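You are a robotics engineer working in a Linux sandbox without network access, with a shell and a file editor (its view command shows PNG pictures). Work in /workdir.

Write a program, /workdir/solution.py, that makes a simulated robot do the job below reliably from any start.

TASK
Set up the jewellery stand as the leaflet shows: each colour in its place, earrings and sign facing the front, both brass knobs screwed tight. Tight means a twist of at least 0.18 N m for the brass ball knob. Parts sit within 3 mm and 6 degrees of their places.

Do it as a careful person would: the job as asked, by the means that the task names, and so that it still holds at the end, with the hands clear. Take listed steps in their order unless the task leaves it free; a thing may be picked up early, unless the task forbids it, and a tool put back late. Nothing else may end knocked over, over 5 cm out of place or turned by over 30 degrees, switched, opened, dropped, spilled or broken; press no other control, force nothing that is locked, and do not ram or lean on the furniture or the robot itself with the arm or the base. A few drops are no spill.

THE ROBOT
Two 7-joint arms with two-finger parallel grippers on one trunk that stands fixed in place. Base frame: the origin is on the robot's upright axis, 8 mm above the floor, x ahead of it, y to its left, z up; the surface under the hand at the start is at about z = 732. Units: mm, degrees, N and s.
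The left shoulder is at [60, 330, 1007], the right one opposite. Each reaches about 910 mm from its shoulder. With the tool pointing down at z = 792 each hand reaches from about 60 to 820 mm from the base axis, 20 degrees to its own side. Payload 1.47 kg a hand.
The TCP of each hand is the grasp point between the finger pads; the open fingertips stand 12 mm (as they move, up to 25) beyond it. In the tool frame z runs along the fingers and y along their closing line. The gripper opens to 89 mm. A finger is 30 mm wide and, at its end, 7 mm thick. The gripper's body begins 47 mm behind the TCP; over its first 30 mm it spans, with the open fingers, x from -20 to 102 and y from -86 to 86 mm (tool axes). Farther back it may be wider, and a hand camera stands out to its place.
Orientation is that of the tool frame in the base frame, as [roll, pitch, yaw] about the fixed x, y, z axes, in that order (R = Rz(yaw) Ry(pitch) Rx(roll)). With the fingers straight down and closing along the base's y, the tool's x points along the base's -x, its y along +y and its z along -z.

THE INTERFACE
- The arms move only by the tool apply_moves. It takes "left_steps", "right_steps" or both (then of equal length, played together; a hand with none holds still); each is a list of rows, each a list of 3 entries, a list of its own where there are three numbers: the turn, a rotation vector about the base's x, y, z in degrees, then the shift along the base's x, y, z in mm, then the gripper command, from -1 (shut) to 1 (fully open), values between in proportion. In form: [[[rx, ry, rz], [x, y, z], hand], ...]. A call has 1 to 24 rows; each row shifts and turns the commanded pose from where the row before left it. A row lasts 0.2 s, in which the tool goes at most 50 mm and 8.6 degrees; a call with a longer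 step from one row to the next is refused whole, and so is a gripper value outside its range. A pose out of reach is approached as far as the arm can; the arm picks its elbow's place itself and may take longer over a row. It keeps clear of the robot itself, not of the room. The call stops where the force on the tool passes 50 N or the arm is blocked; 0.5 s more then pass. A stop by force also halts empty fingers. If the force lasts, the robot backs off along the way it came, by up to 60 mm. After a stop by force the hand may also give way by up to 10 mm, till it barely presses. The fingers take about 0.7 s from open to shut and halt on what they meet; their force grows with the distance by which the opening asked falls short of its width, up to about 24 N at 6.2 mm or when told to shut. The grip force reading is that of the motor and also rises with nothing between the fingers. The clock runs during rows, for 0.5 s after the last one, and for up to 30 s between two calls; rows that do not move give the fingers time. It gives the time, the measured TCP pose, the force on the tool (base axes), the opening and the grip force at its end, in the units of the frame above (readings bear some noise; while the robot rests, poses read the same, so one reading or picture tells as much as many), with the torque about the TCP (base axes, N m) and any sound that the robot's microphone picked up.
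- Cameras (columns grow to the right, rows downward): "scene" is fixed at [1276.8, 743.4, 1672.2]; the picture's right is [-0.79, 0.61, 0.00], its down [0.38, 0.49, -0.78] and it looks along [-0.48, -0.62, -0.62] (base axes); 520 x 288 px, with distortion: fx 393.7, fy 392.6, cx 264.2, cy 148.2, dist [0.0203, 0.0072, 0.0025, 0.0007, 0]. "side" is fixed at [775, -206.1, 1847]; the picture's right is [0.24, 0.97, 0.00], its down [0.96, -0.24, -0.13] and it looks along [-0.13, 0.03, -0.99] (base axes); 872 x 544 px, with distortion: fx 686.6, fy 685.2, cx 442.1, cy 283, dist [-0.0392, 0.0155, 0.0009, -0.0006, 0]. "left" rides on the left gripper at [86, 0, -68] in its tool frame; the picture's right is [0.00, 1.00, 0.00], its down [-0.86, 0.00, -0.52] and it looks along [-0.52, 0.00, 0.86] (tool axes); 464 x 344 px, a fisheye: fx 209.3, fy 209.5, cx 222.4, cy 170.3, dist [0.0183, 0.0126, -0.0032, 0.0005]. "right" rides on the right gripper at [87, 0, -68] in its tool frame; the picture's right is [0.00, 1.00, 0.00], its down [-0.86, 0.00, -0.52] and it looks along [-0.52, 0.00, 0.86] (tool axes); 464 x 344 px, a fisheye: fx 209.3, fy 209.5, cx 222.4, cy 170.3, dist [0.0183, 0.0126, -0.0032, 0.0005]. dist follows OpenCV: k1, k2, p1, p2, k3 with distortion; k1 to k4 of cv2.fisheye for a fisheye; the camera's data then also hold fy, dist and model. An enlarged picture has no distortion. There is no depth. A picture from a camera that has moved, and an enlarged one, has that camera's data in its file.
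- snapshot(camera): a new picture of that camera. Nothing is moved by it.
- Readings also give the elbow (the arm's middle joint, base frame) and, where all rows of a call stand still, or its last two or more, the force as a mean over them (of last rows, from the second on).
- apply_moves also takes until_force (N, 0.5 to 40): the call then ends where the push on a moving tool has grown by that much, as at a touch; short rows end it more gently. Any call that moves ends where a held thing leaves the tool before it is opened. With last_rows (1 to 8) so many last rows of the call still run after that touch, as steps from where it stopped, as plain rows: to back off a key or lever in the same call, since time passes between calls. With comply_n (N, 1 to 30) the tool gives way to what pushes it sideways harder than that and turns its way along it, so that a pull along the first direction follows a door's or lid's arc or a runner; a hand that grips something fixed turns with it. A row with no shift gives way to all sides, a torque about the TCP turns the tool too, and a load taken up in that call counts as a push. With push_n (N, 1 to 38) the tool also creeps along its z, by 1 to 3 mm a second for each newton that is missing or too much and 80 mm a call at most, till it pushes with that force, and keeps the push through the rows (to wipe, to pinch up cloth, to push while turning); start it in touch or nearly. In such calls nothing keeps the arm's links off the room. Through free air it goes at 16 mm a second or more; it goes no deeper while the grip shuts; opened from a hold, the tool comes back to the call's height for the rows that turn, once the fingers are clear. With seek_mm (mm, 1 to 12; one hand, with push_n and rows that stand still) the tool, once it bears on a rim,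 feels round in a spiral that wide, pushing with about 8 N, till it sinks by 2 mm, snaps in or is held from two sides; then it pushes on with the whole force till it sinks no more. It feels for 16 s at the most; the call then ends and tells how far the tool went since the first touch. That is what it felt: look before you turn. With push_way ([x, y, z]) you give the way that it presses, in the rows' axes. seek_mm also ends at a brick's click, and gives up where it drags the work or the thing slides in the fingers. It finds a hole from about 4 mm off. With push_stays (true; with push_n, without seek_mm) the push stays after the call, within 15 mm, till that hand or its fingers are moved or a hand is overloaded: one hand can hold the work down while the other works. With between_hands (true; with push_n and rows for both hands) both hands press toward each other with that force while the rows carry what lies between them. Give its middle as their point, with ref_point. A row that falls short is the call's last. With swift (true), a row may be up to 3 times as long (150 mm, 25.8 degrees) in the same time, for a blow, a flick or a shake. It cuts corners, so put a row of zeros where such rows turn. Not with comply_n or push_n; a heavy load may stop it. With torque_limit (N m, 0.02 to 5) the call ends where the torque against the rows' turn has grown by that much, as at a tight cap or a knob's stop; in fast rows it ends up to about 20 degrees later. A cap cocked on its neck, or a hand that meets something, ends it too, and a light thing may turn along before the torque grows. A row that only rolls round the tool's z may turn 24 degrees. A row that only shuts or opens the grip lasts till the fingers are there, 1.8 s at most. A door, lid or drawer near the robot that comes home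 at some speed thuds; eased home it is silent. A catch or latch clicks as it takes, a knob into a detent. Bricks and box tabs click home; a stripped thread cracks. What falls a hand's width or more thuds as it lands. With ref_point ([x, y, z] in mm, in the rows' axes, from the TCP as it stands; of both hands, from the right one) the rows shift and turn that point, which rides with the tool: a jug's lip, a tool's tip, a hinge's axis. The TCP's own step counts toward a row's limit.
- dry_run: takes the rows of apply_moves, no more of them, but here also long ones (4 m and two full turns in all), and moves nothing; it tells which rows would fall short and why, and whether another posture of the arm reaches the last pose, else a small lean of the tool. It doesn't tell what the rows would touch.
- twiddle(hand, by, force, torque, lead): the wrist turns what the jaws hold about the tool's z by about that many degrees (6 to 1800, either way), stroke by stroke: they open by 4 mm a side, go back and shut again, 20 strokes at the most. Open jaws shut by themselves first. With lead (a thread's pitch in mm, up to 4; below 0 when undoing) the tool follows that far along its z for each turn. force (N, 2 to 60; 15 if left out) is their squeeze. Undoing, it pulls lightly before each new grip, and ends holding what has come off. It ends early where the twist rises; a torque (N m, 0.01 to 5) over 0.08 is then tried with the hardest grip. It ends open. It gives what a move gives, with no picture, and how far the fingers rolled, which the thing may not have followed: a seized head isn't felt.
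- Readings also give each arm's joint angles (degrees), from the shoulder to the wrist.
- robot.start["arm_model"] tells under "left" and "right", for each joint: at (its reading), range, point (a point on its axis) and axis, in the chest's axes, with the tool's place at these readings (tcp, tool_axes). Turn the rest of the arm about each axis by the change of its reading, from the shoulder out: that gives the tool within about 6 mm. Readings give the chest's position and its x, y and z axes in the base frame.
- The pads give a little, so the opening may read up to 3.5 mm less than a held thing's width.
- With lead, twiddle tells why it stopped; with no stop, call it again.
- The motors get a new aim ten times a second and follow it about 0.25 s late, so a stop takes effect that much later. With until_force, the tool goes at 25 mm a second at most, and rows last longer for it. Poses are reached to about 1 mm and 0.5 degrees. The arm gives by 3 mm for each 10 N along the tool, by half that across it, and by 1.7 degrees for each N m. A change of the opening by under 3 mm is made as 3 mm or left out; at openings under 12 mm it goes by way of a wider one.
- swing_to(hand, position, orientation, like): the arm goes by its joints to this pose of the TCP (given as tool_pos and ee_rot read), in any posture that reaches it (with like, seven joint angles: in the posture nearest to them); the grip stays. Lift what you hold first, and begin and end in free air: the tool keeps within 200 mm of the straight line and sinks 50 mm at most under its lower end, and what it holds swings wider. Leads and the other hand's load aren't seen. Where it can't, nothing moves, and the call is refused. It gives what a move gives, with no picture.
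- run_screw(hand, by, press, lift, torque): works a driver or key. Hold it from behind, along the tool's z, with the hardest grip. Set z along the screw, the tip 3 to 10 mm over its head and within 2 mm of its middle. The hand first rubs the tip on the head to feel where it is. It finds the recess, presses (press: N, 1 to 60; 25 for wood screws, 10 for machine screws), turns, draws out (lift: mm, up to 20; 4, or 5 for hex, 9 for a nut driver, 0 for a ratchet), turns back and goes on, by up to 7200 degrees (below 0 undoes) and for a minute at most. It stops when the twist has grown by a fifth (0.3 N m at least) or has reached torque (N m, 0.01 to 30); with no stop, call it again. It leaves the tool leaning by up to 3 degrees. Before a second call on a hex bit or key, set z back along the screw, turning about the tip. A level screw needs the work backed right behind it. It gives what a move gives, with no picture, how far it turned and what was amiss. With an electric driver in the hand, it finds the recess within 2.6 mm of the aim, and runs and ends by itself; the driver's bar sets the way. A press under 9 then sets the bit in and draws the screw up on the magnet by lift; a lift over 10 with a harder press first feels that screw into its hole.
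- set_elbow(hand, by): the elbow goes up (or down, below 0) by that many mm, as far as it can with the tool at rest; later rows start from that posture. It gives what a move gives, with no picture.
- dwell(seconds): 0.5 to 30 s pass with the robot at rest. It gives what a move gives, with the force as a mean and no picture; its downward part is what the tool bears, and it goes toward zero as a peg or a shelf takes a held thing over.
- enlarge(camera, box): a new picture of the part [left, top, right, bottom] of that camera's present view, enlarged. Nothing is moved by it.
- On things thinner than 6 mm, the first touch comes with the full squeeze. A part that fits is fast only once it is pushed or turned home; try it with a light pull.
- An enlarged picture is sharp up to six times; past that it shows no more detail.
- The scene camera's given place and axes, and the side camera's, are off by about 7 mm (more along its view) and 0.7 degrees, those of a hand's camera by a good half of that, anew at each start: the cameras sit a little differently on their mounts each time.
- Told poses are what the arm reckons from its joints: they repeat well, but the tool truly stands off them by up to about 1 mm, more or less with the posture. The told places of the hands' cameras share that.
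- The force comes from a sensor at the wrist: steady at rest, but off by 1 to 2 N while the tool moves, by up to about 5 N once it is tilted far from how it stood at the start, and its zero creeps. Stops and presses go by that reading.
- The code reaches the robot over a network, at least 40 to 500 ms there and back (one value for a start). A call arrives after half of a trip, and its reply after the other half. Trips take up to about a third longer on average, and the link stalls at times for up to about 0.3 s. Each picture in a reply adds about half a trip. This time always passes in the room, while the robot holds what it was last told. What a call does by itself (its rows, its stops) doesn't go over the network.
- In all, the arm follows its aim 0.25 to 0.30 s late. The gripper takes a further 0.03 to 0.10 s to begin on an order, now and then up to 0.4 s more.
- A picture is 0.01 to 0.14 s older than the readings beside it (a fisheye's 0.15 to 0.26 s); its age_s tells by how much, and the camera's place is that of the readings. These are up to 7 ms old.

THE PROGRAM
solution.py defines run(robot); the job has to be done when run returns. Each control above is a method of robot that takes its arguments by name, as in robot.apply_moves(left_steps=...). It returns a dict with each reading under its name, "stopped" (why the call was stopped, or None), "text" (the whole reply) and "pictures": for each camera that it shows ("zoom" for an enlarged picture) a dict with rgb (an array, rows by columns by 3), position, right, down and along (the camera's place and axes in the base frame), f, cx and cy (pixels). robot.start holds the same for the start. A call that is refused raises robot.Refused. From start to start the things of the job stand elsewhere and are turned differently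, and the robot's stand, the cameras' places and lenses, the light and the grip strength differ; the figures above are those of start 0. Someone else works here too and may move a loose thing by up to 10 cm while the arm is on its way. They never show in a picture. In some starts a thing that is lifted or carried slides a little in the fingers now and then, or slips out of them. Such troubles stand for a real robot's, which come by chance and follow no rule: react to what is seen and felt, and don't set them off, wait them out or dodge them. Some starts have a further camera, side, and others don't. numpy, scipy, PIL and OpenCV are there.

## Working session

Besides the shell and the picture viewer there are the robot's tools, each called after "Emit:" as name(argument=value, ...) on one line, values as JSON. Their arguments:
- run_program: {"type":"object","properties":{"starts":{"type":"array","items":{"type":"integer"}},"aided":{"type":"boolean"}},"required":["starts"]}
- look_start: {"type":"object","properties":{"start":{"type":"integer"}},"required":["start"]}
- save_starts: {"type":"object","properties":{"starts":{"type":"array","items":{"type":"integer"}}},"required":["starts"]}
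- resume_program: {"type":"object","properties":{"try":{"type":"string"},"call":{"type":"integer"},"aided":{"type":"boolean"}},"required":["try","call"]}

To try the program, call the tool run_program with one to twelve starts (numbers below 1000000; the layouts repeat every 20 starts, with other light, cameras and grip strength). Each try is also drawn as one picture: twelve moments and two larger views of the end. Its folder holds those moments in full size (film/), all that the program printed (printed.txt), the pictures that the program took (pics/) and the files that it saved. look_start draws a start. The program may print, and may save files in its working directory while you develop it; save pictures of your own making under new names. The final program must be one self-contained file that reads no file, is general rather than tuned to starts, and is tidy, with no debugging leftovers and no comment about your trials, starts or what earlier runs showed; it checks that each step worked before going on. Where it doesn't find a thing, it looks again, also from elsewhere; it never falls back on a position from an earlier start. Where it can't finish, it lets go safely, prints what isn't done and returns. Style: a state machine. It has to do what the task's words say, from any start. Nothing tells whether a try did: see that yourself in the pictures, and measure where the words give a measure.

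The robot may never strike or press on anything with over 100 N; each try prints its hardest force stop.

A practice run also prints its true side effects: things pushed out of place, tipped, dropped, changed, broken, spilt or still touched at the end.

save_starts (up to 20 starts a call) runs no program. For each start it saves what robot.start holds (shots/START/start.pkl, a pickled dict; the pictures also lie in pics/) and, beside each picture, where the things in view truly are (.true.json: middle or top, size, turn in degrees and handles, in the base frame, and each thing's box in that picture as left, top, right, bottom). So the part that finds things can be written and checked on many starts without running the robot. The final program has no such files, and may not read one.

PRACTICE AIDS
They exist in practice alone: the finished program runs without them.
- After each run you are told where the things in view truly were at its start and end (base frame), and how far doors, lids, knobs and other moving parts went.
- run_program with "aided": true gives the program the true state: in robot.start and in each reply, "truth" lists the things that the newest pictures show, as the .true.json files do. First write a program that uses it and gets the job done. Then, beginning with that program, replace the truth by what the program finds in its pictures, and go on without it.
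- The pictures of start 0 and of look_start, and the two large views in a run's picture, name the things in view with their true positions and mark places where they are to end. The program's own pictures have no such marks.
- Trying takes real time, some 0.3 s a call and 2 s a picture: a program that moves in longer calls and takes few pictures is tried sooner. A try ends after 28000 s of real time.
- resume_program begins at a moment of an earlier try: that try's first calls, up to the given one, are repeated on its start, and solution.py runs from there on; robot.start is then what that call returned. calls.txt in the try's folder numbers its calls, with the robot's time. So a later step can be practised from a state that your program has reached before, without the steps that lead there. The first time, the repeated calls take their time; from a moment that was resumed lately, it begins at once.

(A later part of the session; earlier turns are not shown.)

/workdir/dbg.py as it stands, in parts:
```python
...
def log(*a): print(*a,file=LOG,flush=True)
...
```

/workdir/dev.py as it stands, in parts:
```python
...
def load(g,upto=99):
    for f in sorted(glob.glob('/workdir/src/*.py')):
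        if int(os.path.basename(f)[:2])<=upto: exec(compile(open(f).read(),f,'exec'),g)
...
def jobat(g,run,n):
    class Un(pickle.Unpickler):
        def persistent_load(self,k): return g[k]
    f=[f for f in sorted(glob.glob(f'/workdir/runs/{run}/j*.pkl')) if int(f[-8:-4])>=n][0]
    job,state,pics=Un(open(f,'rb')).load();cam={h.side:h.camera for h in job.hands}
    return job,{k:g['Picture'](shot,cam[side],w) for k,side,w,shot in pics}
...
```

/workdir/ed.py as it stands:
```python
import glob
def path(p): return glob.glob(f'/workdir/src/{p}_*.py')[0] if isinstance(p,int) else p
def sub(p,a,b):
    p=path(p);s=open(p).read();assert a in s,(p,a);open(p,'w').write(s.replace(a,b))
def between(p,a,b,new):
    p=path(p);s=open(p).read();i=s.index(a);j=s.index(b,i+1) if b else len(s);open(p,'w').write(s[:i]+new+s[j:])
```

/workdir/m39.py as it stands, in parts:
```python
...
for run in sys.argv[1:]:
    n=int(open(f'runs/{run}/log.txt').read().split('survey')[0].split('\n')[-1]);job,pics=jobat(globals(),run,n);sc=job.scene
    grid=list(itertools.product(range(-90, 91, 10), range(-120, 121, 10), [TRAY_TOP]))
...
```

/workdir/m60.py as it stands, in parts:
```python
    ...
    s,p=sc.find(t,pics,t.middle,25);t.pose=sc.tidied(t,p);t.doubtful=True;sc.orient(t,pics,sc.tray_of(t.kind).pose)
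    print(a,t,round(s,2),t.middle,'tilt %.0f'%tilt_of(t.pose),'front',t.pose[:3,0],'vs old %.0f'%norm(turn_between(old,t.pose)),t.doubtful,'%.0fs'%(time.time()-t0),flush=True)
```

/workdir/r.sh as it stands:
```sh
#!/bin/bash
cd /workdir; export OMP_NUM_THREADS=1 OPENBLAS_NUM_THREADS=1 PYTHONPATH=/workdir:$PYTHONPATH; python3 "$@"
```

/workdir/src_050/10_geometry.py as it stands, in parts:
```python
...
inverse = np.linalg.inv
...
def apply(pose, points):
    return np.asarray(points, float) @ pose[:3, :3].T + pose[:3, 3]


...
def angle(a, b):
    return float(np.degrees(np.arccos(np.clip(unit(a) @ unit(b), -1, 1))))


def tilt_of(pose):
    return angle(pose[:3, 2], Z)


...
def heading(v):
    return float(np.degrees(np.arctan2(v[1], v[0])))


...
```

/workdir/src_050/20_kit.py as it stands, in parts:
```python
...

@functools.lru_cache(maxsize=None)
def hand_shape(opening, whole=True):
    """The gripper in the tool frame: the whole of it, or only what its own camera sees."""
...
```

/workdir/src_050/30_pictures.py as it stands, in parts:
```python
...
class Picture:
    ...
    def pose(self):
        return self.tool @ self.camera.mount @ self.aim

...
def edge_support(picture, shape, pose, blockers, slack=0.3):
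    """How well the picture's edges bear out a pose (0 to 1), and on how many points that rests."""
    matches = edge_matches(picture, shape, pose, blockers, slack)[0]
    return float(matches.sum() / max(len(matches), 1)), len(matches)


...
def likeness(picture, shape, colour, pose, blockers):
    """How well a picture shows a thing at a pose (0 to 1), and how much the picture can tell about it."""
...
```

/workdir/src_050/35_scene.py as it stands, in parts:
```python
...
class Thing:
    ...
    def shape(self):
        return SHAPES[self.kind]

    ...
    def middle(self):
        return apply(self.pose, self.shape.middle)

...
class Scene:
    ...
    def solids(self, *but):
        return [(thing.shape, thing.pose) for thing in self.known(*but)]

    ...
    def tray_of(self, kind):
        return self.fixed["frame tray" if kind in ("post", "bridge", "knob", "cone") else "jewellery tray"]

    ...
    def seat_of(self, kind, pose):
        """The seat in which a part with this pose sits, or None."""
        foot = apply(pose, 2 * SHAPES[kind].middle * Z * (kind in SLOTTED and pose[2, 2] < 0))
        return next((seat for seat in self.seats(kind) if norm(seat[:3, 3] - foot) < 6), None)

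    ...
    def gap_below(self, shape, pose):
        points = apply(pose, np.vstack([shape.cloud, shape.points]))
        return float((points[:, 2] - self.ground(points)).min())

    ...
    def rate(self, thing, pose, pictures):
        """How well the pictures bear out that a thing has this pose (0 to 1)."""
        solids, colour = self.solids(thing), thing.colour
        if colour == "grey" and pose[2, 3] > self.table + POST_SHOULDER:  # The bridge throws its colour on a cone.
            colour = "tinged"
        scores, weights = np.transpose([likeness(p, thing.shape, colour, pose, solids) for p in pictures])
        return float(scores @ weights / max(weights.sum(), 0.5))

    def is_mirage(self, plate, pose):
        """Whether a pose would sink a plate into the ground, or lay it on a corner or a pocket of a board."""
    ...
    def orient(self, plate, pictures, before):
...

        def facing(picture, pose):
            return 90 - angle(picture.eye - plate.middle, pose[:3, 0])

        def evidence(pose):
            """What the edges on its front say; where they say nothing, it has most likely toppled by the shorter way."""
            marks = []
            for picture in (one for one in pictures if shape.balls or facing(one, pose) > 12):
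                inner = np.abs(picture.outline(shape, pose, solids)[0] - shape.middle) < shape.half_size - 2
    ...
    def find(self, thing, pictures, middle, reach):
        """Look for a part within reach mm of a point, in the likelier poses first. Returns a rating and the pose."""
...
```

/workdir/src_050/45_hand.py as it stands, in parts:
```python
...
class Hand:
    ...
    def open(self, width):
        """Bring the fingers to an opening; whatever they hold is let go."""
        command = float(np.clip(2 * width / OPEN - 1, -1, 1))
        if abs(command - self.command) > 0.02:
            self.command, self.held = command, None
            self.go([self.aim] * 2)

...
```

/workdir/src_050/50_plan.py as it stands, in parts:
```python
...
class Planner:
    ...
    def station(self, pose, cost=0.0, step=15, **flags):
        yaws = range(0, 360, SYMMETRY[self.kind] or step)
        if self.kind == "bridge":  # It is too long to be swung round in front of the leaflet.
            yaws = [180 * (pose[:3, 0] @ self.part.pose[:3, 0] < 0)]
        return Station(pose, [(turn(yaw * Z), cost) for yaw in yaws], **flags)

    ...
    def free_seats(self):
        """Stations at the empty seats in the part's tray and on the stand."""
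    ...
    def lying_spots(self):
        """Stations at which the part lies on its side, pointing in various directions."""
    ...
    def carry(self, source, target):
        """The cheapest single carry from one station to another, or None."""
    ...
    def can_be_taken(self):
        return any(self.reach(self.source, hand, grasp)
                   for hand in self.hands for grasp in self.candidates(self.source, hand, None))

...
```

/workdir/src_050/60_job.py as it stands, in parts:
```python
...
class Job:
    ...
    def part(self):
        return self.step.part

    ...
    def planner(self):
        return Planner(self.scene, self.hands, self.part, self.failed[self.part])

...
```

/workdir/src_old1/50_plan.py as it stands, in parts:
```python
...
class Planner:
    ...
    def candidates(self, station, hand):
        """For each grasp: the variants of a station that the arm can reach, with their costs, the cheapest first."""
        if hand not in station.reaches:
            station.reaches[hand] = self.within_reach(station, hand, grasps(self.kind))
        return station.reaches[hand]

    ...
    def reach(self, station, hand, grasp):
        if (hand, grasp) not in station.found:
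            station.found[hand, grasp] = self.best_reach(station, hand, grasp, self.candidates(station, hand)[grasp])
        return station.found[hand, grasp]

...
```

```bash
cd /workdir && for s in 92 93 98; do echo == $s; grep -n "sign" runs/050_start$s/log.txt | cut -c1-170 | head -32; done; cat src/30_pictures.py | sed -n 95,260p
```

```text
== 92
221:771 locate_sign0 black sign [683.1 531.8 777.5] tilt 1 [ 0.3 -0.2  0. ] 2s
222:771 plan_sign0 left cost 1.3 GRASP goal lean 12/13 tilt 0 74 74 0s
223:778 grasp_sign0 58.0 22.9 [-0.5 -1.6 -1. ] 0s
224:780 carry_sign0 SETBACK DROP
225:781 recover_sign0 0s
226:790 locate_sign0 black sign [831.6 229.  781.4] tilt 90 [42.7 18.6 10.9] 51s
227:790 plan_sign0 left cost 26.2 GRASP [681.9 488.1 764. ] lean 37/43 tilt 90 68 68 3s
228:793 approach_sign0 SETBACK the black sign is no longer where it was
229:793 recover_sign0 0s
230:821 locate_sign0 black sign [750.6 327.8 764. ] tilt 90 [-54.8  73.6 -17.4] 133s
231:821 plan_sign0 SETBACK no grip takes the black sign to its place for now
232:821 recover_sign0 0s
233:825 locate_sign0 black sign [750.1 327.7 764. ] tilt 90 [-0.5 -0.   0. ] 7s
234:825 plan_sign0 SETBACK no grip takes the black sign to its place for now
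235:825 recover_sign0 0s
236:876 survey_sign0 746.5690797494694 [730.6 105.6 758.6] [ 3.3 -2.2 -2.  -0.4 -0.6 -0.5  0.7 -0.1  0.3] [ 0.3 -3.2  0.4 -0.3 -0.2  0.5 -0.7  0.1 -0.3] 50s
237:883 locate_sign0 black sign [750.3 327.3 764.1] tilt 90 [ 0.6 -0.3  1.6] 8s
238:883 plan_sign0 SETBACK the black sign is taking many moves
239:883 recover_sign0 0s
240:887 locate_sign0 black sign [750.5 327.3 764.1] tilt 90 [ 0.2 -0.1  0. ] 8s
241:887 plan_sign0 SETBACK no grip takes the black sign to its place for now
242:887 recover_sign0 0s
243:891 locate_sign0 black sign [750.1 327.2 764.1] tilt 90 [-0.4  0.   0. ] 7s
244:891 plan_sign0 SETBACK no grip takes the black sign to its place for now
245:891 recover_sign0 0s
246:895 locate_sign0 black sign [750.3 327.1 764.1] tilt 90 [ 0.2 -0.2 -0. ] 7s
247:895 plan_sign0 SETBACK no grip takes the black sign to its place for now
248:895 recover_sign0 0s
249:946 survey_sign0 746.5066393455717 [730.7 105.7 758.5] [ 3.3 -2.1 -2.1 -0.3 -0.6 -0.4  0.7 -0.   0.3] [ 0.3 -3.2  0.3 -0.3 -0.2  0.5 -0.7  0.1 -0.4] 50s
250:953 locate_sign0 black sign [750.6 327.3 764. ] tilt 90 [ 0.7 -0.4  1.4] 8s
251:953 plan_sign0 SETBACK no grip takes the black sign to its place for now
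252:953 recover_sign0 0s
== 93
195:660 locate_sign0 black sign [605.7 564.  772.2] tilt 1 [0.8 0.2 0. ] 2s
196:660 plan_sign0 left cost 0.9 GRASP goal lean 7/7 tilt 0 74 74 0s
197:667 grasp_sign0 58.1 28.1 [-0.5 -0.2 -1. ] 0s
198:669 carry_sign0 SETBACK DROP
199:669 recover_sign0 0s
200:682 locate_sign0 black sign [787.9 188.1 744.1] tilt 41 [  58.1 -172.4  -32.7] 78s
201:682 plan_sign0 SETBACK no grip takes the black sign to its place for now
202:682 recover_sign0 0s
203:694 locate_sign0 black sign [808.8  98.8 769.1] tilt 35 [ 16.3 -60.9  23.4] 77s
204:694 plan_sign0 SETBACK no grip takes the black sign to its place for now
205:694 recover_sign0 0s
206:698 locate_sign0 black sign [808.9  80.8 786.6] tilt 8 [  5.6 -31.   13. ] 24s
207:698 plan_sign0 left cost 7.4 GRASP goal lean 23/31 tilt 0 74 74 0s
208:701 approach_sign0 SETBACK the black sign is no longer where it was
209:701 recover_sign0 0s
210:753 survey_sign0 740.8812098526632 [695.3 157.2 752.9] [ 3.5 -2.3  1.2 -0.8 -0.4 -0.2 -0.4  0.7 -0.6] [-3.1 -0.6 -0.7 -0.2  0.  -0.7  0.4 -0.6  0.6] 58s
211:760 locate_sign0 black sign [716.5 452.6 758.4] tilt 90 [ 0.5 -0.3  1.8] 8s
212:760 plan_sign0 SETBACK the black sign is taking many moves
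213:760 recover_sign0 0s
214:764 locate_sign0 black sign [716.5 452.5 758.4] tilt 90 [ 0.  -0.1  0. ] 6s
215:764 plan_sign0 left cost 13.0 GRASP [614.8 523.6 758.4] lean 0/0 tilt 90 74 74 7s
217:773 grasp_sign0 58.1 27.1 [-0.8 -0.4 -0.4] 0s
219:777 set_down_sign0 0s
220:784 locate_sign0 black sign [611.4 550.5 758.4] tilt 90 [-0.2 -0.2  0. ] 7s
221:784 plan_sign0 SETBACK no grip takes the black sign to its place for now
222:784 recover_sign0 0s
223:788 locate_sign0 black sign [611.6 550.7 758.4] tilt 90 [0.2 0.2 0. ] 8s
224:788 plan_sign0 SETBACK no grip takes the black sign to its place for now
225:788 recover_sign0 0s
226:792 locate_sign0 black sign [611.  550.5 758.4] tilt 90 [-0.6 -0.2  0. ] 6s
227:792 plan_sign0 SETBACK no grip takes the black sign to its place for now
228:792 recover_sign0 0s
== 98
192:650 locate_sign0 black sign [692.8 306.7 772.5] tilt 1 [-0.8  0.5  0. ] 2s
193:650 plan_sign0 left cost 3.5 GRASP goal lean 18/19 tilt 0 74 74 0s
194:657 grasp_sign0 58.0 27.6 [-0.3 -0.1  0.2] 0s
195:659 carry_sign0 SETBACK DROP
196:660 recover_sign0 0s
197:665 locate_sign0 black sign [753.9  37.6 760.9] tilt 170 [-10.8   8.4  21. ] 27s
198:665 plan_sign0 SETBACK no grip takes the black sign to its place for now
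199:665 recover_sign0 0s
200:669 locate_sign0 black sign [734.8  46.9 741.7] tilt 132 [ -1.9  -1.6 -27.5] 26s
201:669 plan_sign0 SETBACK no grip takes the black sign to its place for now
202:669 recover_sign0 0s
203:673 locate_sign0 black sign [734.8  38.9 770.2] tilt 91 [ 7.7 -3.5 11.8] 27s
204:673 plan_sign0 left cost 22.5 GRASP [594.2 402.2 743. ] lean 49/25 tilt 90 68 68 4s
205:680 approach_sign0 SETBACK the black sign is no longer where it was
206:680 recover_sign0 0s
207:732 survey_sign0 741.3511791497016 [ 693.1 -109.3  753.4] [-1.5 -2.   3.9 -0.1 -0.4 -0.4  0.2 -0.3 -0.2] [-1.1 -2.4  6.4  0.  -0.3  0.2 -0.2  0.3  0.2] 21s
208:739 locate_sign0 black sign [695.5 301.1 762. ] tilt 37 [-10.9 -17.   -5.2] 24s
209:739 plan_sign0 SETBACK the black sign is taking many moves
210:739 recover_sign0 0s
211:743 locate_sign0 black sign [696.5 306.2 769.7] tilt 107 [ 14.8 -11.7  36.2] 23s
212:743 plan_sign0 left cost 24.9 GRASP [774.1 464.6 742.9] lean 28/49 tilt 90 68 68 4s
213:747 approach_sign0 SETBACK the black sign is no longer where it was
214:747 recover_sign0 0s
215:753 locate_sign0 black sign [700.6 306.2 768.1] tilt 95 [ 3.  -1.1 -7.1] 24s
216:753 plan_sign0 left cost 22.9 GRASP [758.6 265.2 758.8] lean 23/37 tilt 90 68 68 3s
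217:756 approach_sign0 SETBACK the black sign is no longer where it was
218:756 recover_sign0 0s
219:761 locate_sign0 black sign [705.8 315.9 776. ] tilt 74 [-0.3 11.4 -1.4] 25s
220:761 plan_sign0 left cost 26.5 GRASP [758.6 265.2 758.8] lean 25/37 tilt 90 68 68 8s
221:764 approach_sign0 SETBACK the black sign is no longer where it was
222:764 recover_sign0 0s
223:815 survey_sign0 741.4955558026496 [ 693.3 -109.   753.5] [-1.5 -2.   4.  -0.1 -0.5 -0.4  0.5 -0.2 -0.1] [-1.1 -2.3  6.2  0.1 -0.3  0.2 -0.5  0.2  0.1] 58s
            for shape, pose in group:
                if norm(np.cross(apply(pose, shape.middle) - eye, line)) < 1.3 * spread + shape.radius:
                    back = inverse(pose)
                    seen[seen] = ~shape.hides(apply(back, points[seen]), apply(back, eye), grown)
        return seen

    def outline(self, shape, pose, blockers):
        """The visible edge points of a shape: in its own frame, as pixels, and their normals."""
        to_camera = inverse(self.pose) @ pose
        eye = inverse(to_camera)[:3, 3]
        points, tangents = shape.edges(eye)
        seen = ~shape.hides(points, eye, -0.12) & (np.abs((unit(points - eye) * tangents).sum(1)) < 0.97)
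        points, tangents = points[seen], tangents[seen]
        if blockers is None:
            seen = self.covers(self.lens(apply(to_camera, points)))
        else:
            seen = self.free(apply(pose, points), blockers)
        points, tangents = points[seen], tangents[seen]
        pixels = self.lens(apply(to_camera, points))
        along = unit(self.lens(apply(to_camera, points + 0.1 * tangents)) - pixels)
        return points, pixels, along[:, ::-1] * [1, -1]

    def silhouette(self, shape, pose, border):
        """A mask of the pixels that a shape covers, and the pixel at the mask's upper left corner."""
        pieces = [self.project(apply(pose, corners)) for corners in shape.corners]
        corner = np.floor(np.clip(np.vstack(pieces).min(0), -self.size, self.size)).astype(int) - border
        size = np.clip(np.vstack(pieces).max(0), corner, 2 * self.size).astype(int) + border + 2 - corner
        mask = np.zeros(size[::-1], np.uint8)
        for pixels in pieces:
            cv2.fillConvexPoly(mask, cv2.convexHull(np.int32(8 * np.clip(pixels - corner, -1e4, 1e4))), 1, shift=3)
        return mask, corner

    def tint(self, colour):
        """How well each pixel matches a colour (0 to 1)."""
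        if colour not in self.tints:
            hue, saturation, value = cv2.split(cv2.cvtColor(self.rgb * self.camera.gains, cv2.COLOR_RGB2HSV))
            saturation = saturation * np.clip((254 - self.rgb.min(2)) / 20, 0, 1)
            wanted, tolerance, least, most = COLOURS[colour]
            match = np.clip(2.5 - 2 * np.abs((hue - wanted + 180) % 360 - 180) / tolerance, 0, 1)
            match *= np.clip(0.5 + np.minimum(saturation - least, most - saturation) / 0.07, 0, 1)
            if colour == "black":
                match *= np.clip(4.5 - 5 * value / np.median(value), 0, 1)
            self.tints[colour] = match.astype(np.float32)
        return self.tints[colour]

    def patch(self, colour, point, radius):
        """The convex outline of the patch of a colour that covers most of what is within a radius of a point."""
        labels = cv2.connectedComponents(np.uint8(cv2.blur(self.tint(colour), (3, 3)) > 0.5))[1]
        near = norm(np.dstack(np.indices(labels.shape)[::-1]) - self.project(point)) < radius * self.scale(point)
        label = np.bincount(labels[near & (labels > 0)], minlength=1).argmax()
        return cv2.convexHull(np.float32(np.argwhere(labels == label)[:, ::-1])) if label else None

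    def from_above(self, middle, half, cell):
        """The picture redrawn on the level plane round a point, with pixels of cell mm."""
        result, count = copy.copy(self), int(half / cell)
        looking_down = shift(*self.eye) @ turn(180 * X)
        result.aim = inverse(self.pose) @ looking_down
        x, y, height = apply(inverse(looking_down), middle) / cell
        rows, columns = cell * np.mgrid[-count:count + 1, -count:count + 1]
        points = middle + np.dstack([columns, -rows, 0 * rows])
        smooth = cv2.GaussianBlur(np.float32(self.shot["rgb"]), (0, 0), max(0.1, 0.35 * cell * self.scale(middle)))
        result.develop({"rgb": sample(smooth, self.project(points)), "f": height, "cx": count - x, "cy": count - y})
        coarse = points[::4, ::4]
        seen = np.float32(self.free(coarse.reshape(-1, 3), [])).reshape(coarse.shape[:2])
        return result, cv2.erode(cv2.resize(seen, tuple(result.size)), np.ones((5, 5)))

    def edges_near(self, pixels, normals, reach):
        """Offsets along the normals at which the picture has edges, and how clear each is (0 to 1)."""
        steps = np.arange(-np.ceil(reach) - 1, np.ceil(reach) + 2)
        spots = pixels[:, None] + steps[None, :, None] * normals[:, None]
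        slope_u, slope_v, colour = (sample(image, spots) for image in (*self.slopes, self.rgb))
        nu, nv = normals[:, 0, None, None], normals[:, 1, None, None]
        across, along = norm(slope_u * nu + slope_v * nv), norm(slope_v * nu - slope_u * nv)
        before, here, after = across[:, :-2], across[:, 1:-1], across[:, 2:]
        peak = (here >= before) & (here > after) & (here > 2.5 * self.grain) & (here > 1.7 * along[:, 1:-1])
        offsets = steps[1:-1] + np.clip(0.5 * (before - after) / np.minimum(before + after - 2 * here, -1e-6), -1, 1)
        faint = 2.5 * self.grain + 0.012 * norm(colour[:, 1:-1])
        return offsets, peak * here / (here + faint)


def sample(image, pixels):
    return cv2.remap(image, np.clip(pixels, -1e4, 1e4).astype(np.float32), None, cv2.INTER_LINEAR,
                     borderMode=cv2.BORDER_REPLICATE)


def adjust(sights, spreads, reach):
    """Find the parameters that lay shapes on the edges in pictures.

    Each sight is (picture, shape, pose as a function of the parameters, blockers). The parameters
    start at zero and are believed to lie within their spreads; edges are sought within reach mm.
    """
    spreads = np.asarray(spreads, float)
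    values = np.zeros(len(spreads))
    nudges = 0.01 * np.eye(len(spreads))
    for width in [w for w in (16, 10, 6, 4, 2.5, 1.6, 1.0, 0.6) if w <= reach] + [0.4]:
        matches = []
        for picture, shape, pose_of, blockers in sights:
            pose = pose_of(values)
            points, pixels, normals = picture.outline(shape, pose, blockers)
            if len(points):
                span = max(1.5, width * picture.scale(apply(pose, points.mean(0))))
                offsets, clear = picture.edges_near(pixels, normals, min(span, 60))
                matches.append((picture, pose_of, points, pixels, normals, span, offsets, clear))
        for narrowing in (0.6, 0.45, 0.35):
            matrix, vector = np.diag(spreads ** -2), -values * spreads ** -2
            for picture, pose_of, points, pixels, normals, span, offsets, clear in matches:
                to_camera = inverse(picture.pose)
                poses = np.array([to_camera @ pose_of(v) for v in (values, *(values + nudges))])
                seen = picture.lens(points @ poses[:, :3, :3].transpose(0, 2, 1) + poses[:, None, :3, 3])
                moved = ((seen - pixels) * normals).sum(2)
                gaps = offsets - moved[0][:, None]
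                trust = clear * np.exp(-0.5 * (gaps / (narrowing * span)) ** 2)
                best = np.arange(len(points)), trust.argmax(1)
                slopes = (moved[1:] - moved[0]) / 0.01
                weighted = slopes * trust[best] / max(1.0, 0.5 * span) ** 2
                matrix += weighted @ slopes.T
                vector += weighted @ gaps[best]
            values += np.linalg.solve(matrix, vector)
    return values


def edge_matches(picture, shape, pose, blockers, slack=0.3):
    """How well the picture bears out each visible edge point of a shape (0 to 1), and the edge's normal there."""
    points, pixels, normals = picture.outline(shape, pose, blockers)
    if not len(points):
        return np.zeros(0), normals
    span = max(0.8, slack * picture.scale(apply(pose, points.mean(0))))
    offsets, clear = picture.edges_near(pixels, normals, 2.5 * span)
    return (np.minimum(1.4 * clear, 1) * np.exp(-0.5 * (offsets / span) ** 2)).max(1), normals


def edge_support(picture, shape, pose, blockers, slack=0.3):
    """How well the picture's edges bear out a pose (0 to 1), and on how many points that rests."""
    matches = edge_matches(picture, shape, pose, blockers, slack)[0]
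    return float(matches.sum() / max(len(matches), 1)), len(matches)


def fit(pictures, shape, pose, blockers, reach=4.0, rise=3.0, tilt=0.01, spin=10.0):
    """Refine a pose. Rise, tilt and spin tell how far its height and its angles may be off."""
    middle = apply(pose, shape.middle)

    def pose_of(values):
        return shift(*values[:3]) @ turn(values[3:], middle) @ pose

    sights = [(picture, shape, pose_of, blockers) for picture in pictures]
    return pose_of(adjust(sights, [2 * reach, 2 * reach, rise, tilt, tilt, spin], reach))


def likeness(picture, shape, colour, pose, blockers):
    """How well a picture shows a thing at a pose (0 to 1), and how much the picture can tell about it."""
    support, count = edge_support(picture, shape, pose, blockers, 0.4)
    mask, corner = picture.silhouette(shape, pose, 1)
    pixels = np.argwhere(mask)[::max(1, int(mask.sum()) // 150), ::-1] + corner
    if count < 8 or not len(pixels):
        return 0.0, 0.0
    back, middle = inverse(pose), apply(pose, shape.middle)
    depths = norm(middle - picture.eye) + np.linspace(-1, 1, 15) * shape.radius
    along = picture.eye + picture.ray(pixels)[:, None] * depths[:, None]
    inside = np.maximum(shape.distance(apply(back, along).reshape(-1, 3)), 0).reshape(len(pixels), -1)
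    seen = picture.free(along[np.arange(len(pixels)), inside.argmin(1)] + 1.5 * Z, blockers)
    if not seen.any():
        return 0.0, 0.0
    where = tuple(pixels[seen, ::-1].T)
    glare = picture.rgb[where].min(1) > 225
    score = support * min(1.0, 0.2 + 1.5 * np.maximum(picture.tint(colour)[where], 0.4 * glare).mean())
```

```bash
cd /workdir && sed -n 260,266p src/30_pictures.py; cat > m61.py <<'E'
from dev import *
load(globals())
import re
for run in sorted(os.listdir('runs')):
    if run[:3] not in ('049','050'): continue
    seen=set()
    for l in open(f'runs/{run}/log.txt'):
        m=re.match(r'(\d+) locate_sign0 black sign \[(.*?)\] tilt (\d+)',l)
        if not m: continue
        key=tuple(np.round(np.array(m[2].split(),float)/8))
        if key in seen: continue
        seen.add(key)
        job,pics=jobat(globals(),run,int(m[1]));t=job.part;pics=list(pics.values())[-2:];sc=job.scene
        if t.pose is None: continue
        for p in pics: p.tints={}
        so=sc.solids(t)
        L=[likeness(p,t.shape,t.colour,t.pose,so) for p in pics];E=[edge_support(p,t.shape,t.pose,so,.4)[0] for p in pics]
        print(run,m[1],t.middle.round(),'tilt',m[3],'rate %.2f'%sc.rate(t,t.pose,pics),np.array([l[0] for l in L]),'edge',np.array(E),'facing',np.array([90-angle(p.eye-t.middle,t.pose[:3,0]) for p in pics]).round(),'gap %.1f'%sc.gap_below(t.shape,t.pose),'seat',sc.seat_of('sign',t.pose) is not None,flush=True)
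E
./r.sh m61.py
```

```text
    def share(marks):
        """How much of the colour shows at some points of the shape, or None if they are not seen against its body."""
        marks = apply(pose, marks[~shape.hides(marks, apply(back, picture.eye), -0.12)])
        body = cv2.convexHull(np.float32(picture.project(apply(pose, shape.corners[0]))))
        marks = [pixel for pixel in picture.project(marks[picture.free(marks, blockers)])
                 if cv2.pointPolygonTest(body, tuple(pixel), True) > 2]
049_start100 330 [648. 327. 769.] tilt 1 rate 0.80 [0.79 0.81] edge [0.74 0.81] facing [16.  0.] gap -11.3 seat True
049_start100 407 [732. -65. 760.] tilt 90 rate 0.44 [0.47 0.42] edge [0.47 0.42] facing [-70. -69.] gap -3.2 seat False
049_start100 421 [735. -56. 760.] tilt 90 rate 0.57 [0.83 0.3 ] edge [0.83 0.3 ] facing [-75. -63.] gap -7.3 seat False
049_start101 287 [633. 469. 775.] tilt 2 rate 0.74 [0.71 0.78] edge [0.76 0.69] facing [ 1. 15.] gap -11.6 seat True
049_start101 348 [768.  90. 766.] tilt 90 rate 0.71 [0.78 0.64] edge [0.78 0.64] facing [-82. -68.] gap -5.6 seat False
049_start101 355 [769.  81. 767.] tilt 91 rate 0.52 [0.5  0.53] edge [0.5  0.53] facing [-70. -65.] gap -6.9 seat False
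049_start103 301 [601. 447. 777.] tilt 1 rate 0.83 [0.82 0.84] edge [0.77 0.82] facing [15.  4.] gap -11.3 seat True
049_start103 326 [643. 420. 768.] tilt 95 rate 0.49 [0.57 0.41] edge [0.57 0.41] facing [-71. -64.] gap 0.0 seat False
049_start103 344 [590. 572. 748.] tilt 90 rate 0.71 [0.72 0.71] edge [0.72 0.71] facing [-70. -70.] gap 0.0 seat False
049_start105 477 [679. 410. 771.] tilt 0 rate 0.73 [0.7  0.77] edge [0.65 0.71] facing [11.  8.] gap -11.2 seat True
049_start105 491 [729. 117. 793.] tilt 168 rate 0.56 [0.38 0.74] edge [0.38 0.74] facing [30.  0.] gap 2.8 seat False
049_start107 263 [673. 418. 778.] tilt 5 rate 0.77 [0.58 0.94] edge [0.65 0.84] facing [22.  5.] gap -11.4 seat True
049_start107 309 [679. 269. 764.] tilt 84 rate 0.60 [0.52 0.68] edge [0.52 0.71] facing [-66. -63.] gap -3.7 seat False
049_start107 360 [673. 417. 765.] tilt 90 rate 0.42 [0.43 0.42] edge [0.44 0.45] facing [-47. -47.] gap 0.0 seat False
049_start107 380 [553. 524. 749.] tilt 90 rate 0.71 [0.72 0.71] edge [0.65 0.74] facing [70. 70.] gap 0.0 seat False
049_start110 350 [609. 377. 768.] tilt 1 rate 0.74 [0.7  0.77] edge [0.65 0.77] facing [16.  0.] gap -11.5 seat True
049_start110 371 [759. 154. 749.] tilt 90 rate 0.78 [0.76 0.8 ] edge [0.76 0.8 ] facing [-86. -49.] gap -23.7 seat False
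049_start110 403 [448. 271. 739.] tilt 90 rate 0.77 [0.89 0.66] edge [0.89 0.66] facing [-70. -70.] gap 0.0 seat False
050_start92 771 [683. 532. 778.] tilt 1 rate 0.91 [0.85 0.97] edge [0.8  0.89] facing [17. 13.] gap -11.2 seat True
050_start92 790 [832. 229. 781.] tilt 90 rate 0.46 [0.46 0.46] edge [0.53 0.46] facing [ 8. -0.] gap -17.4 seat False
050_start92 821 [751. 328. 764.] tilt 90 rate 0.77 [0.76 0.77] edge [0.68 0.69] facing [70. 70.] gap 0.0 seat False
050_start93 660 [606. 564. 772.] tilt 1 rate 0.96 [0.99 0.92] edge [0.9  0.82] facing [18. 11.] gap -11.1 seat True
050_start93 682 [788. 188. 744.] tilt 41 rate 0.61 [0.46 0.76] edge [0.52 0.76] facing [1. 0.] gap -57.8 seat False
050_start93 694 [809.  99. 769.] tilt 35 rate 0.46 [0.76 0.15] edge [0.76 0.17] facing [ -0. -11.] gap -31.7 seat False
050_start93 698 [809.  81. 787.] tilt 8 rate 0.51 [0.38 0.64] edge [0.43 0.64] facing [ 6. -0.] gap 18.9 seat False
050_start93 760 [716. 453. 758.] tilt 90 rate 0.80 [0.69 0.91] edge [0.69 0.91] facing [-70. -58.] gap 0.0 seat False
050_start93 784 [611. 550. 758.] tilt 90 rate 0.80 [0.84 0.76] edge [0.84 0.76] facing [-70. -70.] gap 0.0 seat False
050_start93 901 [610. 566. 758.] tilt 90 rate 0.78 [0.77 0.79] edge [0.77 0.79] facing [-48. -48.] gap 0.0 seat False
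050_start93 943 [604. 564. 772.] tilt 2 rate 0.79 [0.83 0.75] edge [0.87 0.74] facing [43. 39.] gap -11.1 seat True
050_start93 1026 [741. 271. 778.] tilt 4 rate 0.86 [0.77 0.95] edge [0.77 0.85] facing [-6. 15.] gap -13.3 seat True
050_start95 870 [622. 468. 773.] tilt 1 rate 0.87 [0.93 0.82] edge [0.92 0.73] facing [18. 10.] gap -11.0 seat True
050_start95 888 [673. 442. 759.] tilt 90 rate 0.73 [0.5  0.96] edge [0.5  0.96] facing [-70. -58.] gap 0.0 seat False
050_start95 908 [629. 439. 759.] tilt 90 rate 0.64 [0.62 0.66] edge [0.62 0.66] facing [-70. -70.] gap 0.0 seat False
050_start95 930 [619. 468. 773.] tilt 1 rate 0.69 [0.67 0.71] edge [0.77 0.79] facing [46. 43.] gap -11.1 seat True
050_start95 1022 [745. 155. 779.] tilt 6 rate 0.95 [0.99 0.91] edge [0.89 0.91] facing [13. -3.] gap -13.6 seat True
050_start97 773 [608. 424. 772.] tilt 1 rate 0.64 [0.43 0.83] edge [0.5  0.74] facing [18.  5.] gap -11.3 seat True
050_start97 791 [657. 414. 759.] tilt 90 rate 0.71 [0.68 0.74] edge [0.68 0.74] facing [-70. -60.] gap 0.0 seat False
050_start97 811 [616. 411. 759.] tilt 90 rate 0.63 [0.66 0.61] edge [0.66 0.61] facing [-70. -70.] gap 0.0 seat False
050_start97 931 [752. 138. 778.] tilt 6 rate 0.84 [0.86 0.83] edge [0.84 0.83] facing [12. -1.] gap -13.3 seat True
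050_start98 650 [693. 307. 772.] tilt 1 rate 0.86 [0.91 0.81] edge [0.9  0.81] facing [ 19. -17.] gap -11.1 seat True
050_start98 665 [754.  38. 761.] tilt 170 rate 0.57 [0.78 0.15] edge [0.78 0.23] facing [ 0. 28.] gap -31.2 seat False
050_start98 669 [735.  47. 742.] tilt 132 rate 0.59 [0.28 0.75] edge [0.28 0.75] facing [3. 0.] gap -37.4 seat False
050_start98 673 [735.  39. 770.] tilt 91 rate 0.45 [0.55 0.35] edge [0.55 0.35] facing [ 1. -5.] gap 0.0 seat False
050_start98 739 [695. 301. 762.] tilt 37 rate 0.60 [0.98 0.13] edge [0.98 0.19] facing [-1.  6.] gap -25.7 seat False
050_start98 743 [697. 306. 770.] tilt 107 rate 0.50 [0.87 0.1 ] edge [0.87 0.15] facing [ -1. -15.] gap -22.0 seat False
050_start98 753 [701. 306. 768.] tilt 95 rate 0.55 [0.95 0.09] edge [0.95 0.12] facing [1. 8.] gap -17.2 seat False
050_start98 761 [706. 316. 776.] tilt 74 rate 0.54 [0.81 0.28] edge [0.81 0.32] facing [ 0. -2.] gap -12.6 seat False
050_start98 822 [736. 130. 759.] tilt 90 rate 0.77 [0.77 0.76] edge [0.69 0.68] facing [70. 70.] gap 0.0 seat False
050_start98 848 [695. 308. 772.] tilt 1 rate 0.63 [0.73 0.52] edge [0.65 0.49] facing [30. 27.] gap -11.1 seat True
050_start98 973 [761.  -8. 778.] tilt 1 rate 0.75 [0.84 0.67] edge [0.84 0.67] facing [ -9. -12.] gap -13.4 seat True
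050_start99 803 [679. 387. 778.] tilt 1 rate 0.87 [0.94 0.79] edge [0.84 0.79] facing [ 20. -18.] gap -11.2 seat True
050_start99 826 [713. 255. 764.] tilt 90 rate 0.69 [0.72 0.66] edge [0.64 0.59] facing [70. 58.] gap 0.0 seat False
050_start99 963 [740.  74. 783.] tilt 6 rate 0.73 [0.78 0.68] edge [0.78 0.68] facing [ -5. -16.] gap -13.5 seat True
```

```bash
cd /workdir && cat > /tmp/e.py <<'E'
from ed import *
sub(35,'''        scores, weights = np.transpose([likeness(p, thing.shape, colour, pose, solids) for p in pictures])
''','''        scores, weights = np.transpose([likeness(p, thing.shape, colour, pose, solids) for p in pictures])
        if thing.kind == "sign" and self.seat_of("sign", pose) is None:  # Edge on, any dark line would pass for it.
            weights *= [abs(facing(picture, pose)) > 14 for picture in pictures]
''')
sub(35,'''        def facing(picture, pose):
            return 90 - angle(picture.eye - plate.middle, pose[:3, 0])

''','')
sub(35,'''@functools.lru_cache(maxsize=None)
def attitudes''','''def facing(picture, pose):
    """The angle at which a picture looks onto the front of a plate; below zero, it shows the back."""
    return 90 - angle(picture.eye - pose[:3, 3], pose[:3, 0])


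@functools.lru_cache(maxsize=None)
def attitudes''')
E
PYTHONPATH=. python3 /tmp/e.py
cat > m62.py <<'E'
from dev import *
load(globals())
for a in sys.argv[1:]:
    run,n=a.split('@');job,pics=jobat(globals(),run,int(n));t=job.part;pics=list(pics.values())[-2:];sc=job.scene;t0=time.time()
    for p in pics: p.tints={}
    s,p=sc.find(t,pics,t.middle,25)
    print(a,round(s,2),p is not None and (apply(p,t.shape.middle),'tilt %.0f'%tilt_of(p),[round(facing(q,p)) for q in pics],'gap %.0f'%sc.gap_below(t.shape,p)),'%.0fs'%(time.time()-t0),flush=True)
E
./r.sh m62.py 050_start92@790 050_start93@682 050_start93@694 050_start93@698 050_start98@665 050_start98@669 049_start107@309 > /tmp/a.txt & ./r.sh m62.py 050_start98@673 050_start98@739 050_start98@743 050_start98@753 050_start98@761 049_start105@491 049_start103@326; wait; cat /tmp/a.txt
```

```text
050_start98@673 0.61 (array([742.43,  42.78, 840.7 ]), 'tilt 69', [-52, -6], 'gap 43') 23s
050_start98@739 0.1 (array([667.28, 313.98, 760.4 ]), 'tilt 91', [-54, -42], 'gap 1') 21s
050_start98@743 0.36 (array([694.78, 306.61, 769.06]), 'tilt 2', [14, 1], 'gap -15') 19s
050_start98@753 0.12 (array([670.94, 329.53, 758.18]), 'tilt 90', [-50, -42], 'gap -1') 21s
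050_start98@761 0.48 (array([702.15, 311.  , 771.46]), 'tilt 29', [2, 0], 'gap -10') 20s
049_start105@491 0.68 (array([724.35, 118.86, 787.88]), 'tilt 179', [21, -12], 'gap -2') 22s
049_start103@326 0.73 (array([643.24, 420.11, 766.32]), 'tilt 85', [-75, -66], 'gap -2') 7s
050_start92@790 0.41 (array([801.04, 282.6 , 772.08]), 'tilt 90', [-61, -48], 'gap 0') 23s
050_start93@682 0.26 (array([731.65, 240.05, 767.27]), 'tilt 88', [-56, -61], 'gap -3') 23s
050_start93@694 0.27 (array([786.34,  78.74, 765.33]), 'tilt 90', [-59, -67], 'gap -2') 21s
050_start93@698 0.3 (array([778.66, 109.63, 764.83]), 'tilt 90', [-72, -81], 'gap -3') 21s
050_start98@665 0.35 (array([713.83,  70.75, 764.53]), 'tilt 90', [-56, -69], 'gap 9') 22s
050_start98@669 0.44 (array([701.41,  69.45, 770.66]), 'tilt 63', [-42, -34], 'gap -2') 24s
049_start107@309 0.61 (array([677.5 , 265.45, 771.47]), 'tilt 91', [74, 55], 'gap 6') 7s
```

```bash
cd /workdir && cat > m63.py <<'E'
from dev import *
load(globals())
for run,n in [a.split('@') for a in sys.argv[1:]]:
    job,pics=jobat(globals(),run,int(n));job.failed.clear();P=job.planner();sc=job.scene
    tray=sc.tray_of('sign');print(run,n,'tray',tray.middle,heading(tray.pose[:3,0]),'sign in tray',apply(inverse(tray.pose),job.part.middle),'top dir',heading(job.part.pose[:3,2]),'front z',job.part.pose[2,0])
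    print(' can be taken',P.can_be_taken(),'stray',P.stray_plate,[ (h.side,len(P.candidates(P.source,h,None)),sum(bool(P.reach(P.source,h,g)) for g in P.candidates(P.source,h,None))) for h in job.hands])
    seats=P.free_seats();print(' seats',[(s.pose[:3,3].round(),round(heading(s.pose[:3,0]))) for s in seats])
    spots=P.lying_spots();print(len(spots))
    for s in spots:
        a=P.carry(P.source,s);r=P.station(s.pose);b=[P.carry(r,q) for q in seats]
        if a or any(b): print('  ',apply(s.pose,job.part.shape.middle).round(),round(heading(s.pose[:3,2])),a and round(a.cost),[x and round(x.cost) for x in b])
E
./r.sh m63.py 050_start92@821 | head -90; cat src/40_arm.py
```

```text
050_start92 821 tray [699.44 446.93 754.51] 3.367042478889912 sign in tray [  44.04 -121.96   17.51] top dir -178.22338775197935 front z 1.0
 can be taken True stray False [('left', 169, 162), ('right', 0, 0)]
 seats [(array([682., 532., 752.]), 3), (array([682., 532., 752.]), -177), (array([790., 213., 757.]), 0), (array([790., 213., 757.]), -180)]
80
   [746. 467. 764.] -180 13 [None, None, None, None]
   [746. 467. 764.] -135 13 [None, None, None, None]
   [746. 467. 764.] -90 14 [None, None, None, None]
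   [746. 467. 764.] -45 14 [None, None, None, None]
   [746. 467. 764.] 0 14 [None, None, None, None]
   [746. 467. 764.] 45 14 [None, None, None, None]
   [746. 467. 764.] 90 14 [None, None, None, None]
   [746. 467. 764.] 135 13 [None, None, None, None]
   [700. 507. 764.] -180 13 [None, None, None, None]
   [700. 507. 764.] -135 13 [None, None, None, None]
   [700. 507. 764.] -90 13 [None, None, None, None]
   [700. 507. 764.] -45 13 [None, None, None, None]
   [700. 507. 764.] 0 14 [None, None, None, None]
   [700. 507. 764.] 45 14 [None, None, None, None]
   [700. 507. 764.] 90 13 [None, None, None, None]
   [700. 507. 764.] 135 13 [None, None, None, None]
   [746. 467. 764.] -180 13 [None, None, None, None]
   [746. 467. 764.] -135 13 [None, None, None, None]
   [746. 467. 764.] -90 14 [None, None, None, None]
   [746. 467. 764.] -45 14 [None, None, None, None]
   [746. 467. 764.] 0 14 [None, None, None, None]
   [746. 467. 764.] 45 14 [None, None, None, None]
   [746. 467. 764.] 90 14 [None, None, None, None]
   [746. 467. 764.] 135 13 [None, None, None, None]
   [528. 505. 748.] -180 13 [None, None, None, None]
   [528. 505. 748.] -135 13 [None, None, None, None]
   [528. 505. 748.] -90 13 [None, None, None, None]
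   [528. 505. 748.] -45 13 [None, None, None, None]
   [528. 505. 748.] 0 14 [None, None, None, None]
   [528. 505. 748.] 45 14 [None, None, None, None]
   [528. 505. 748.] 90 13 [None, None, None, None]
   [528. 505. 748.] 135 13 [None, None, None, None]
   [745. 667. 748.] -180 16 [None, None, None, None]
   [745. 667. 748.] -135 16 [None, None, None, None]
   [745. 667. 748.] -90 17 [None, None, None, None]
   [745. 667. 748.] -45 16 [None, None, None, None]
   [745. 667. 748.] 0 23 [None, None, None, None]
   [745. 667. 748.] 90 17 [None, None, None, None]
   [745. 667. 748.] 135 17 [None, None, None, None]
   [567. 626. 748.] -180 13 [None, None, None, None]
   [567. 626. 748.] -135 14 [None, None, None, None]
   [567. 626. 748.] -90 13 [None, None, None, None]
   [567. 626. 748.] -45 13 [None, None, None, None]
   [567. 626. 748.] 0 13 [None, None, None, None]
   [567. 626. 748.] 45 14 [None, None, None, None]
   [567. 626. 748.] 90 13 [None, None, None, None]
   [567. 626. 748.] 135 13 [None, None, None, None]
   [ 533. -175.  748.] -180 23 [None, None, None, None]
   [ 533. -175.  748.] -135 19 [None, None, None, None]
   [ 533. -175.  748.] -90 23 [None, None, None, None]
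   [ 533. -175.  748.] -45 18 [None, None, None, None]
   [ 533. -175.  748.] 0 22 [None, None, None, None]
   [ 533. -175.  748.] 45 17 [None, None, None, None]
   [ 533. -175.  748.] 90 23 [None, None, None, None]
   [ 533. -175.  748.] 135 17 [None, None, None, None]
   [ 573. -254.  748.] -180 20 [None, None, None, None]
   [ 573. -254.  748.] -90 20 [None, None, None, None]
   [ 573. -254.  748.] 90 22 [None, None, None, None]
# ---------------------------------------------------------------------------
# The arms: where they reach, and how much room they need
# ---------------------------------------------------------------------------

EASY_POSTURE = np.array([0.0, 30, 0, 100, 0, 60, 0])
LONGEST_STRETCH = 641.0
AWKWARD = 10.0  # The strain of a wrist that is straight or bent backward.


class Arm:
    """The kinematics of an arm. Its methods take and give whole stacks of postures and poses."""

    def __init__(self, start, side):
        model, chest = start["arm_model"][side], shift(*start["chest position"])
        chest[:3, :3] = np.transpose(start["chest axes"])
        self.at, self.range = np.array(model["at"]), np.array(model["range"])
        self.points, self.axes = apply(chest, model["point"]), unit(model["axis"] @ chest[:3, :3].T)
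        self.tool = shift(*apply(chest, model["tcp"]))
        self.tool[:3, :3] = Rotation.from_matrix(chest[:3, :3] @ np.transpose(model["tool_axes"])).as_matrix()
        self.shoulder = self.points[1]
        self.crosses = [np.cross(np.eye(3), axis) for axis in self.axes]

    def forward(self, joints):
        """The tool's poses, and a point and the direction of each joint's axis."""
        angles = np.radians(joints - self.at)[..., None, None]
        rotation, offset, points, axes = np.tile(np.eye(3), (len(joints), 1, 1)), 0, [], []
        for i, cross in enumerate(self.crosses):
            points.append(rotation @ self.points[i] + offset)
            axes.append(rotation @ self.axes[i])
            step = np.sin(angles[:, i]) * cross + (1 - np.cos(angles[:, i])) * (cross @ cross)
            rotation = rotation + rotation @ step
            offset = points[-1] - rotation @ self.points[i]
        tools = np.tile(np.eye(4), (len(joints), 1, 1))
        tools[:, :3, :3], tools[:, :3, 3] = rotation, offset
        return tools @ self.tool, np.stack(points, 1), np.stack(axes, 1)

    def approach(self, joints, tools, rounds, moving=np.ones(7)):
        """The postures that come nearest to the poses by the least motion, and by how far they miss them."""
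        for _ in range(rounds + 1):
            reached, points, axes = self.forward(joints)
            turns = Rotation.from_matrix(tools[:, :3, :3] @ reached[:, :3, :3].transpose(0, 2, 1)).as_rotvec()
            errors = np.c_[(tools - reached)[:, :3, 3] / 1000, turns]
            slopes = np.dstack([np.cross(axes, reached[:, None, :3, 3] - points) / 1000, axes]) * moving[:, None]
            pull = np.linalg.solve(slopes.transpose(0, 2, 1) @ slopes + 2e-5 * np.eye(6), errors[..., None])
            steps = np.degrees(slopes @ pull)[..., 0]
            steps *= np.minimum(1, 25 / np.maximum(np.abs(steps).max(1, keepdims=True), 1e-9))
            joints = np.clip(joints + steps, self.range[:, 0] + 6, self.range[:, 1] - 6)
            joints[:, 3] = np.minimum(joints[:, 3], 152)
        return joints, norm(errors * [1000, 1000, 1000, 200, 200, 200])

    def postures(self, tools, any_wrist=False):
        """Postures with the elbow up for these poses, and the strain of each: infinite if it is out of reach."""
        tools = np.reshape(tools, (-1, 4, 4))
        joints = np.tile(EASY_POSTURE, (len(tools), 1))
        out = tools[:, :3, 3] - 247 * tools[:, :3, 2] - self.shoulder
        joints[:, 0] = np.degrees(np.arctan2(out[:, 1], out[:, 0])) * np.sign(self.axes[0, 2])
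        easy, _, axes = self.forward(joints)
        relative = easy[:, :3, :3].transpose(0, 2, 1) @ tools[:, :3, :3]
        roll = np.arctan2(relative[:, 1, 0] - relative[:, 0, 1], relative[:, 0, 0] + relative[:, 1, 1])
        joints[:, 6] = np.degrees(roll) * np.sign((axes[:, 6] * easy[:, :3, 2]).sum(1))
        joints, missed = self.approach(joints, tools, 9, np.arange(7) != 2)
        stretch = norm(self.forward(joints)[1][:, 4] - self.shoulder)
        strain = ((np.maximum(stretch - 600, 0) / 30) ** 2 + (joints[:, 6] / 130) ** 2 + (joints[:, 4] / 70) ** 4
                  + (np.maximum(30 - joints[:, 5], 0) / 15) ** 2)
        easy_wrist = (joints[:, 5] > 8) & (np.abs(joints[:, [4, 6]]) < [100, 160]).all(1)
        strain[~easy_wrist] = AWKWARD if any_wrist else np.inf
        return joints, np.where((missed < 0.5) & (stretch < LONGEST_STRETCH), strain, np.inf)

    def follow(self, joints, path):
        """The postures that the arm takes along a path of poses, or None if it cannot keep to it."""
        postures = [np.array([joints], float)]
        for tool in path:
            posture, missed = self.approach(postures[-1], tool[None], 2)
            if missed[0] > 1.5:
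                return None
            postures.append(posture)
        return np.vstack(postures[1:])

    def balls(self, joints):
        """The middles of balls that cover the arm down to the gripper, for each posture, and their radii."""
        tools, points, axes = self.forward(np.reshape(joints, (-1, 7)))
        shoulder, upper, elbow, wrist = points[:, 1:5].transpose(1, 0, 2)
        back = unit(axes[:, 4] * ((elbow - wrist) * axes[:, 4]).sum(1, keepdims=True))
        elbow_out, wrist_out = (axes[:, i] * np.sign(self.shoulder[1]) for i in (3, 5))
        sag = 4 * unit(elbow - wrist - 342 * back)
        flange, crown = (tools[:, :3, 3] - behind * tools[:, :3, 2] for behind in (170, 290))
        links = [(shoulder, upper, 48, 12), (elbow - 30 * elbow_out, elbow + 80 * elbow_out, 46, 6),
                 (elbow + 55 * elbow_out, wrist + 200 * back + sag, 42, 9),
                 (elbow + 80 * elbow_out, wrist + 260 * back + 75 * elbow_out, 44, 5),
                 (wrist + 260 * back + sag, wrist + 130 * back + sag, 44, 7), (wrist + 110 * back + sag, wrist, 42, 6),
                 (wrist + 130 * back + 25 * wrist_out, wrist + 30 * back + 70 * wrist_out, 40, 6),
                 (wrist - 20 * wrist_out, wrist + 72 * wrist_out, 41, 5), (crown, flange, 46, 6),
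                 (wrist, flange, 44, 5)]
        middles = np.concatenate([np.linspace(a, b, count, axis=1) for a, b, _, count in links], axis=1)
        return middles, np.concatenate([np.full(count, radius) for *_, radius, count in links])
```

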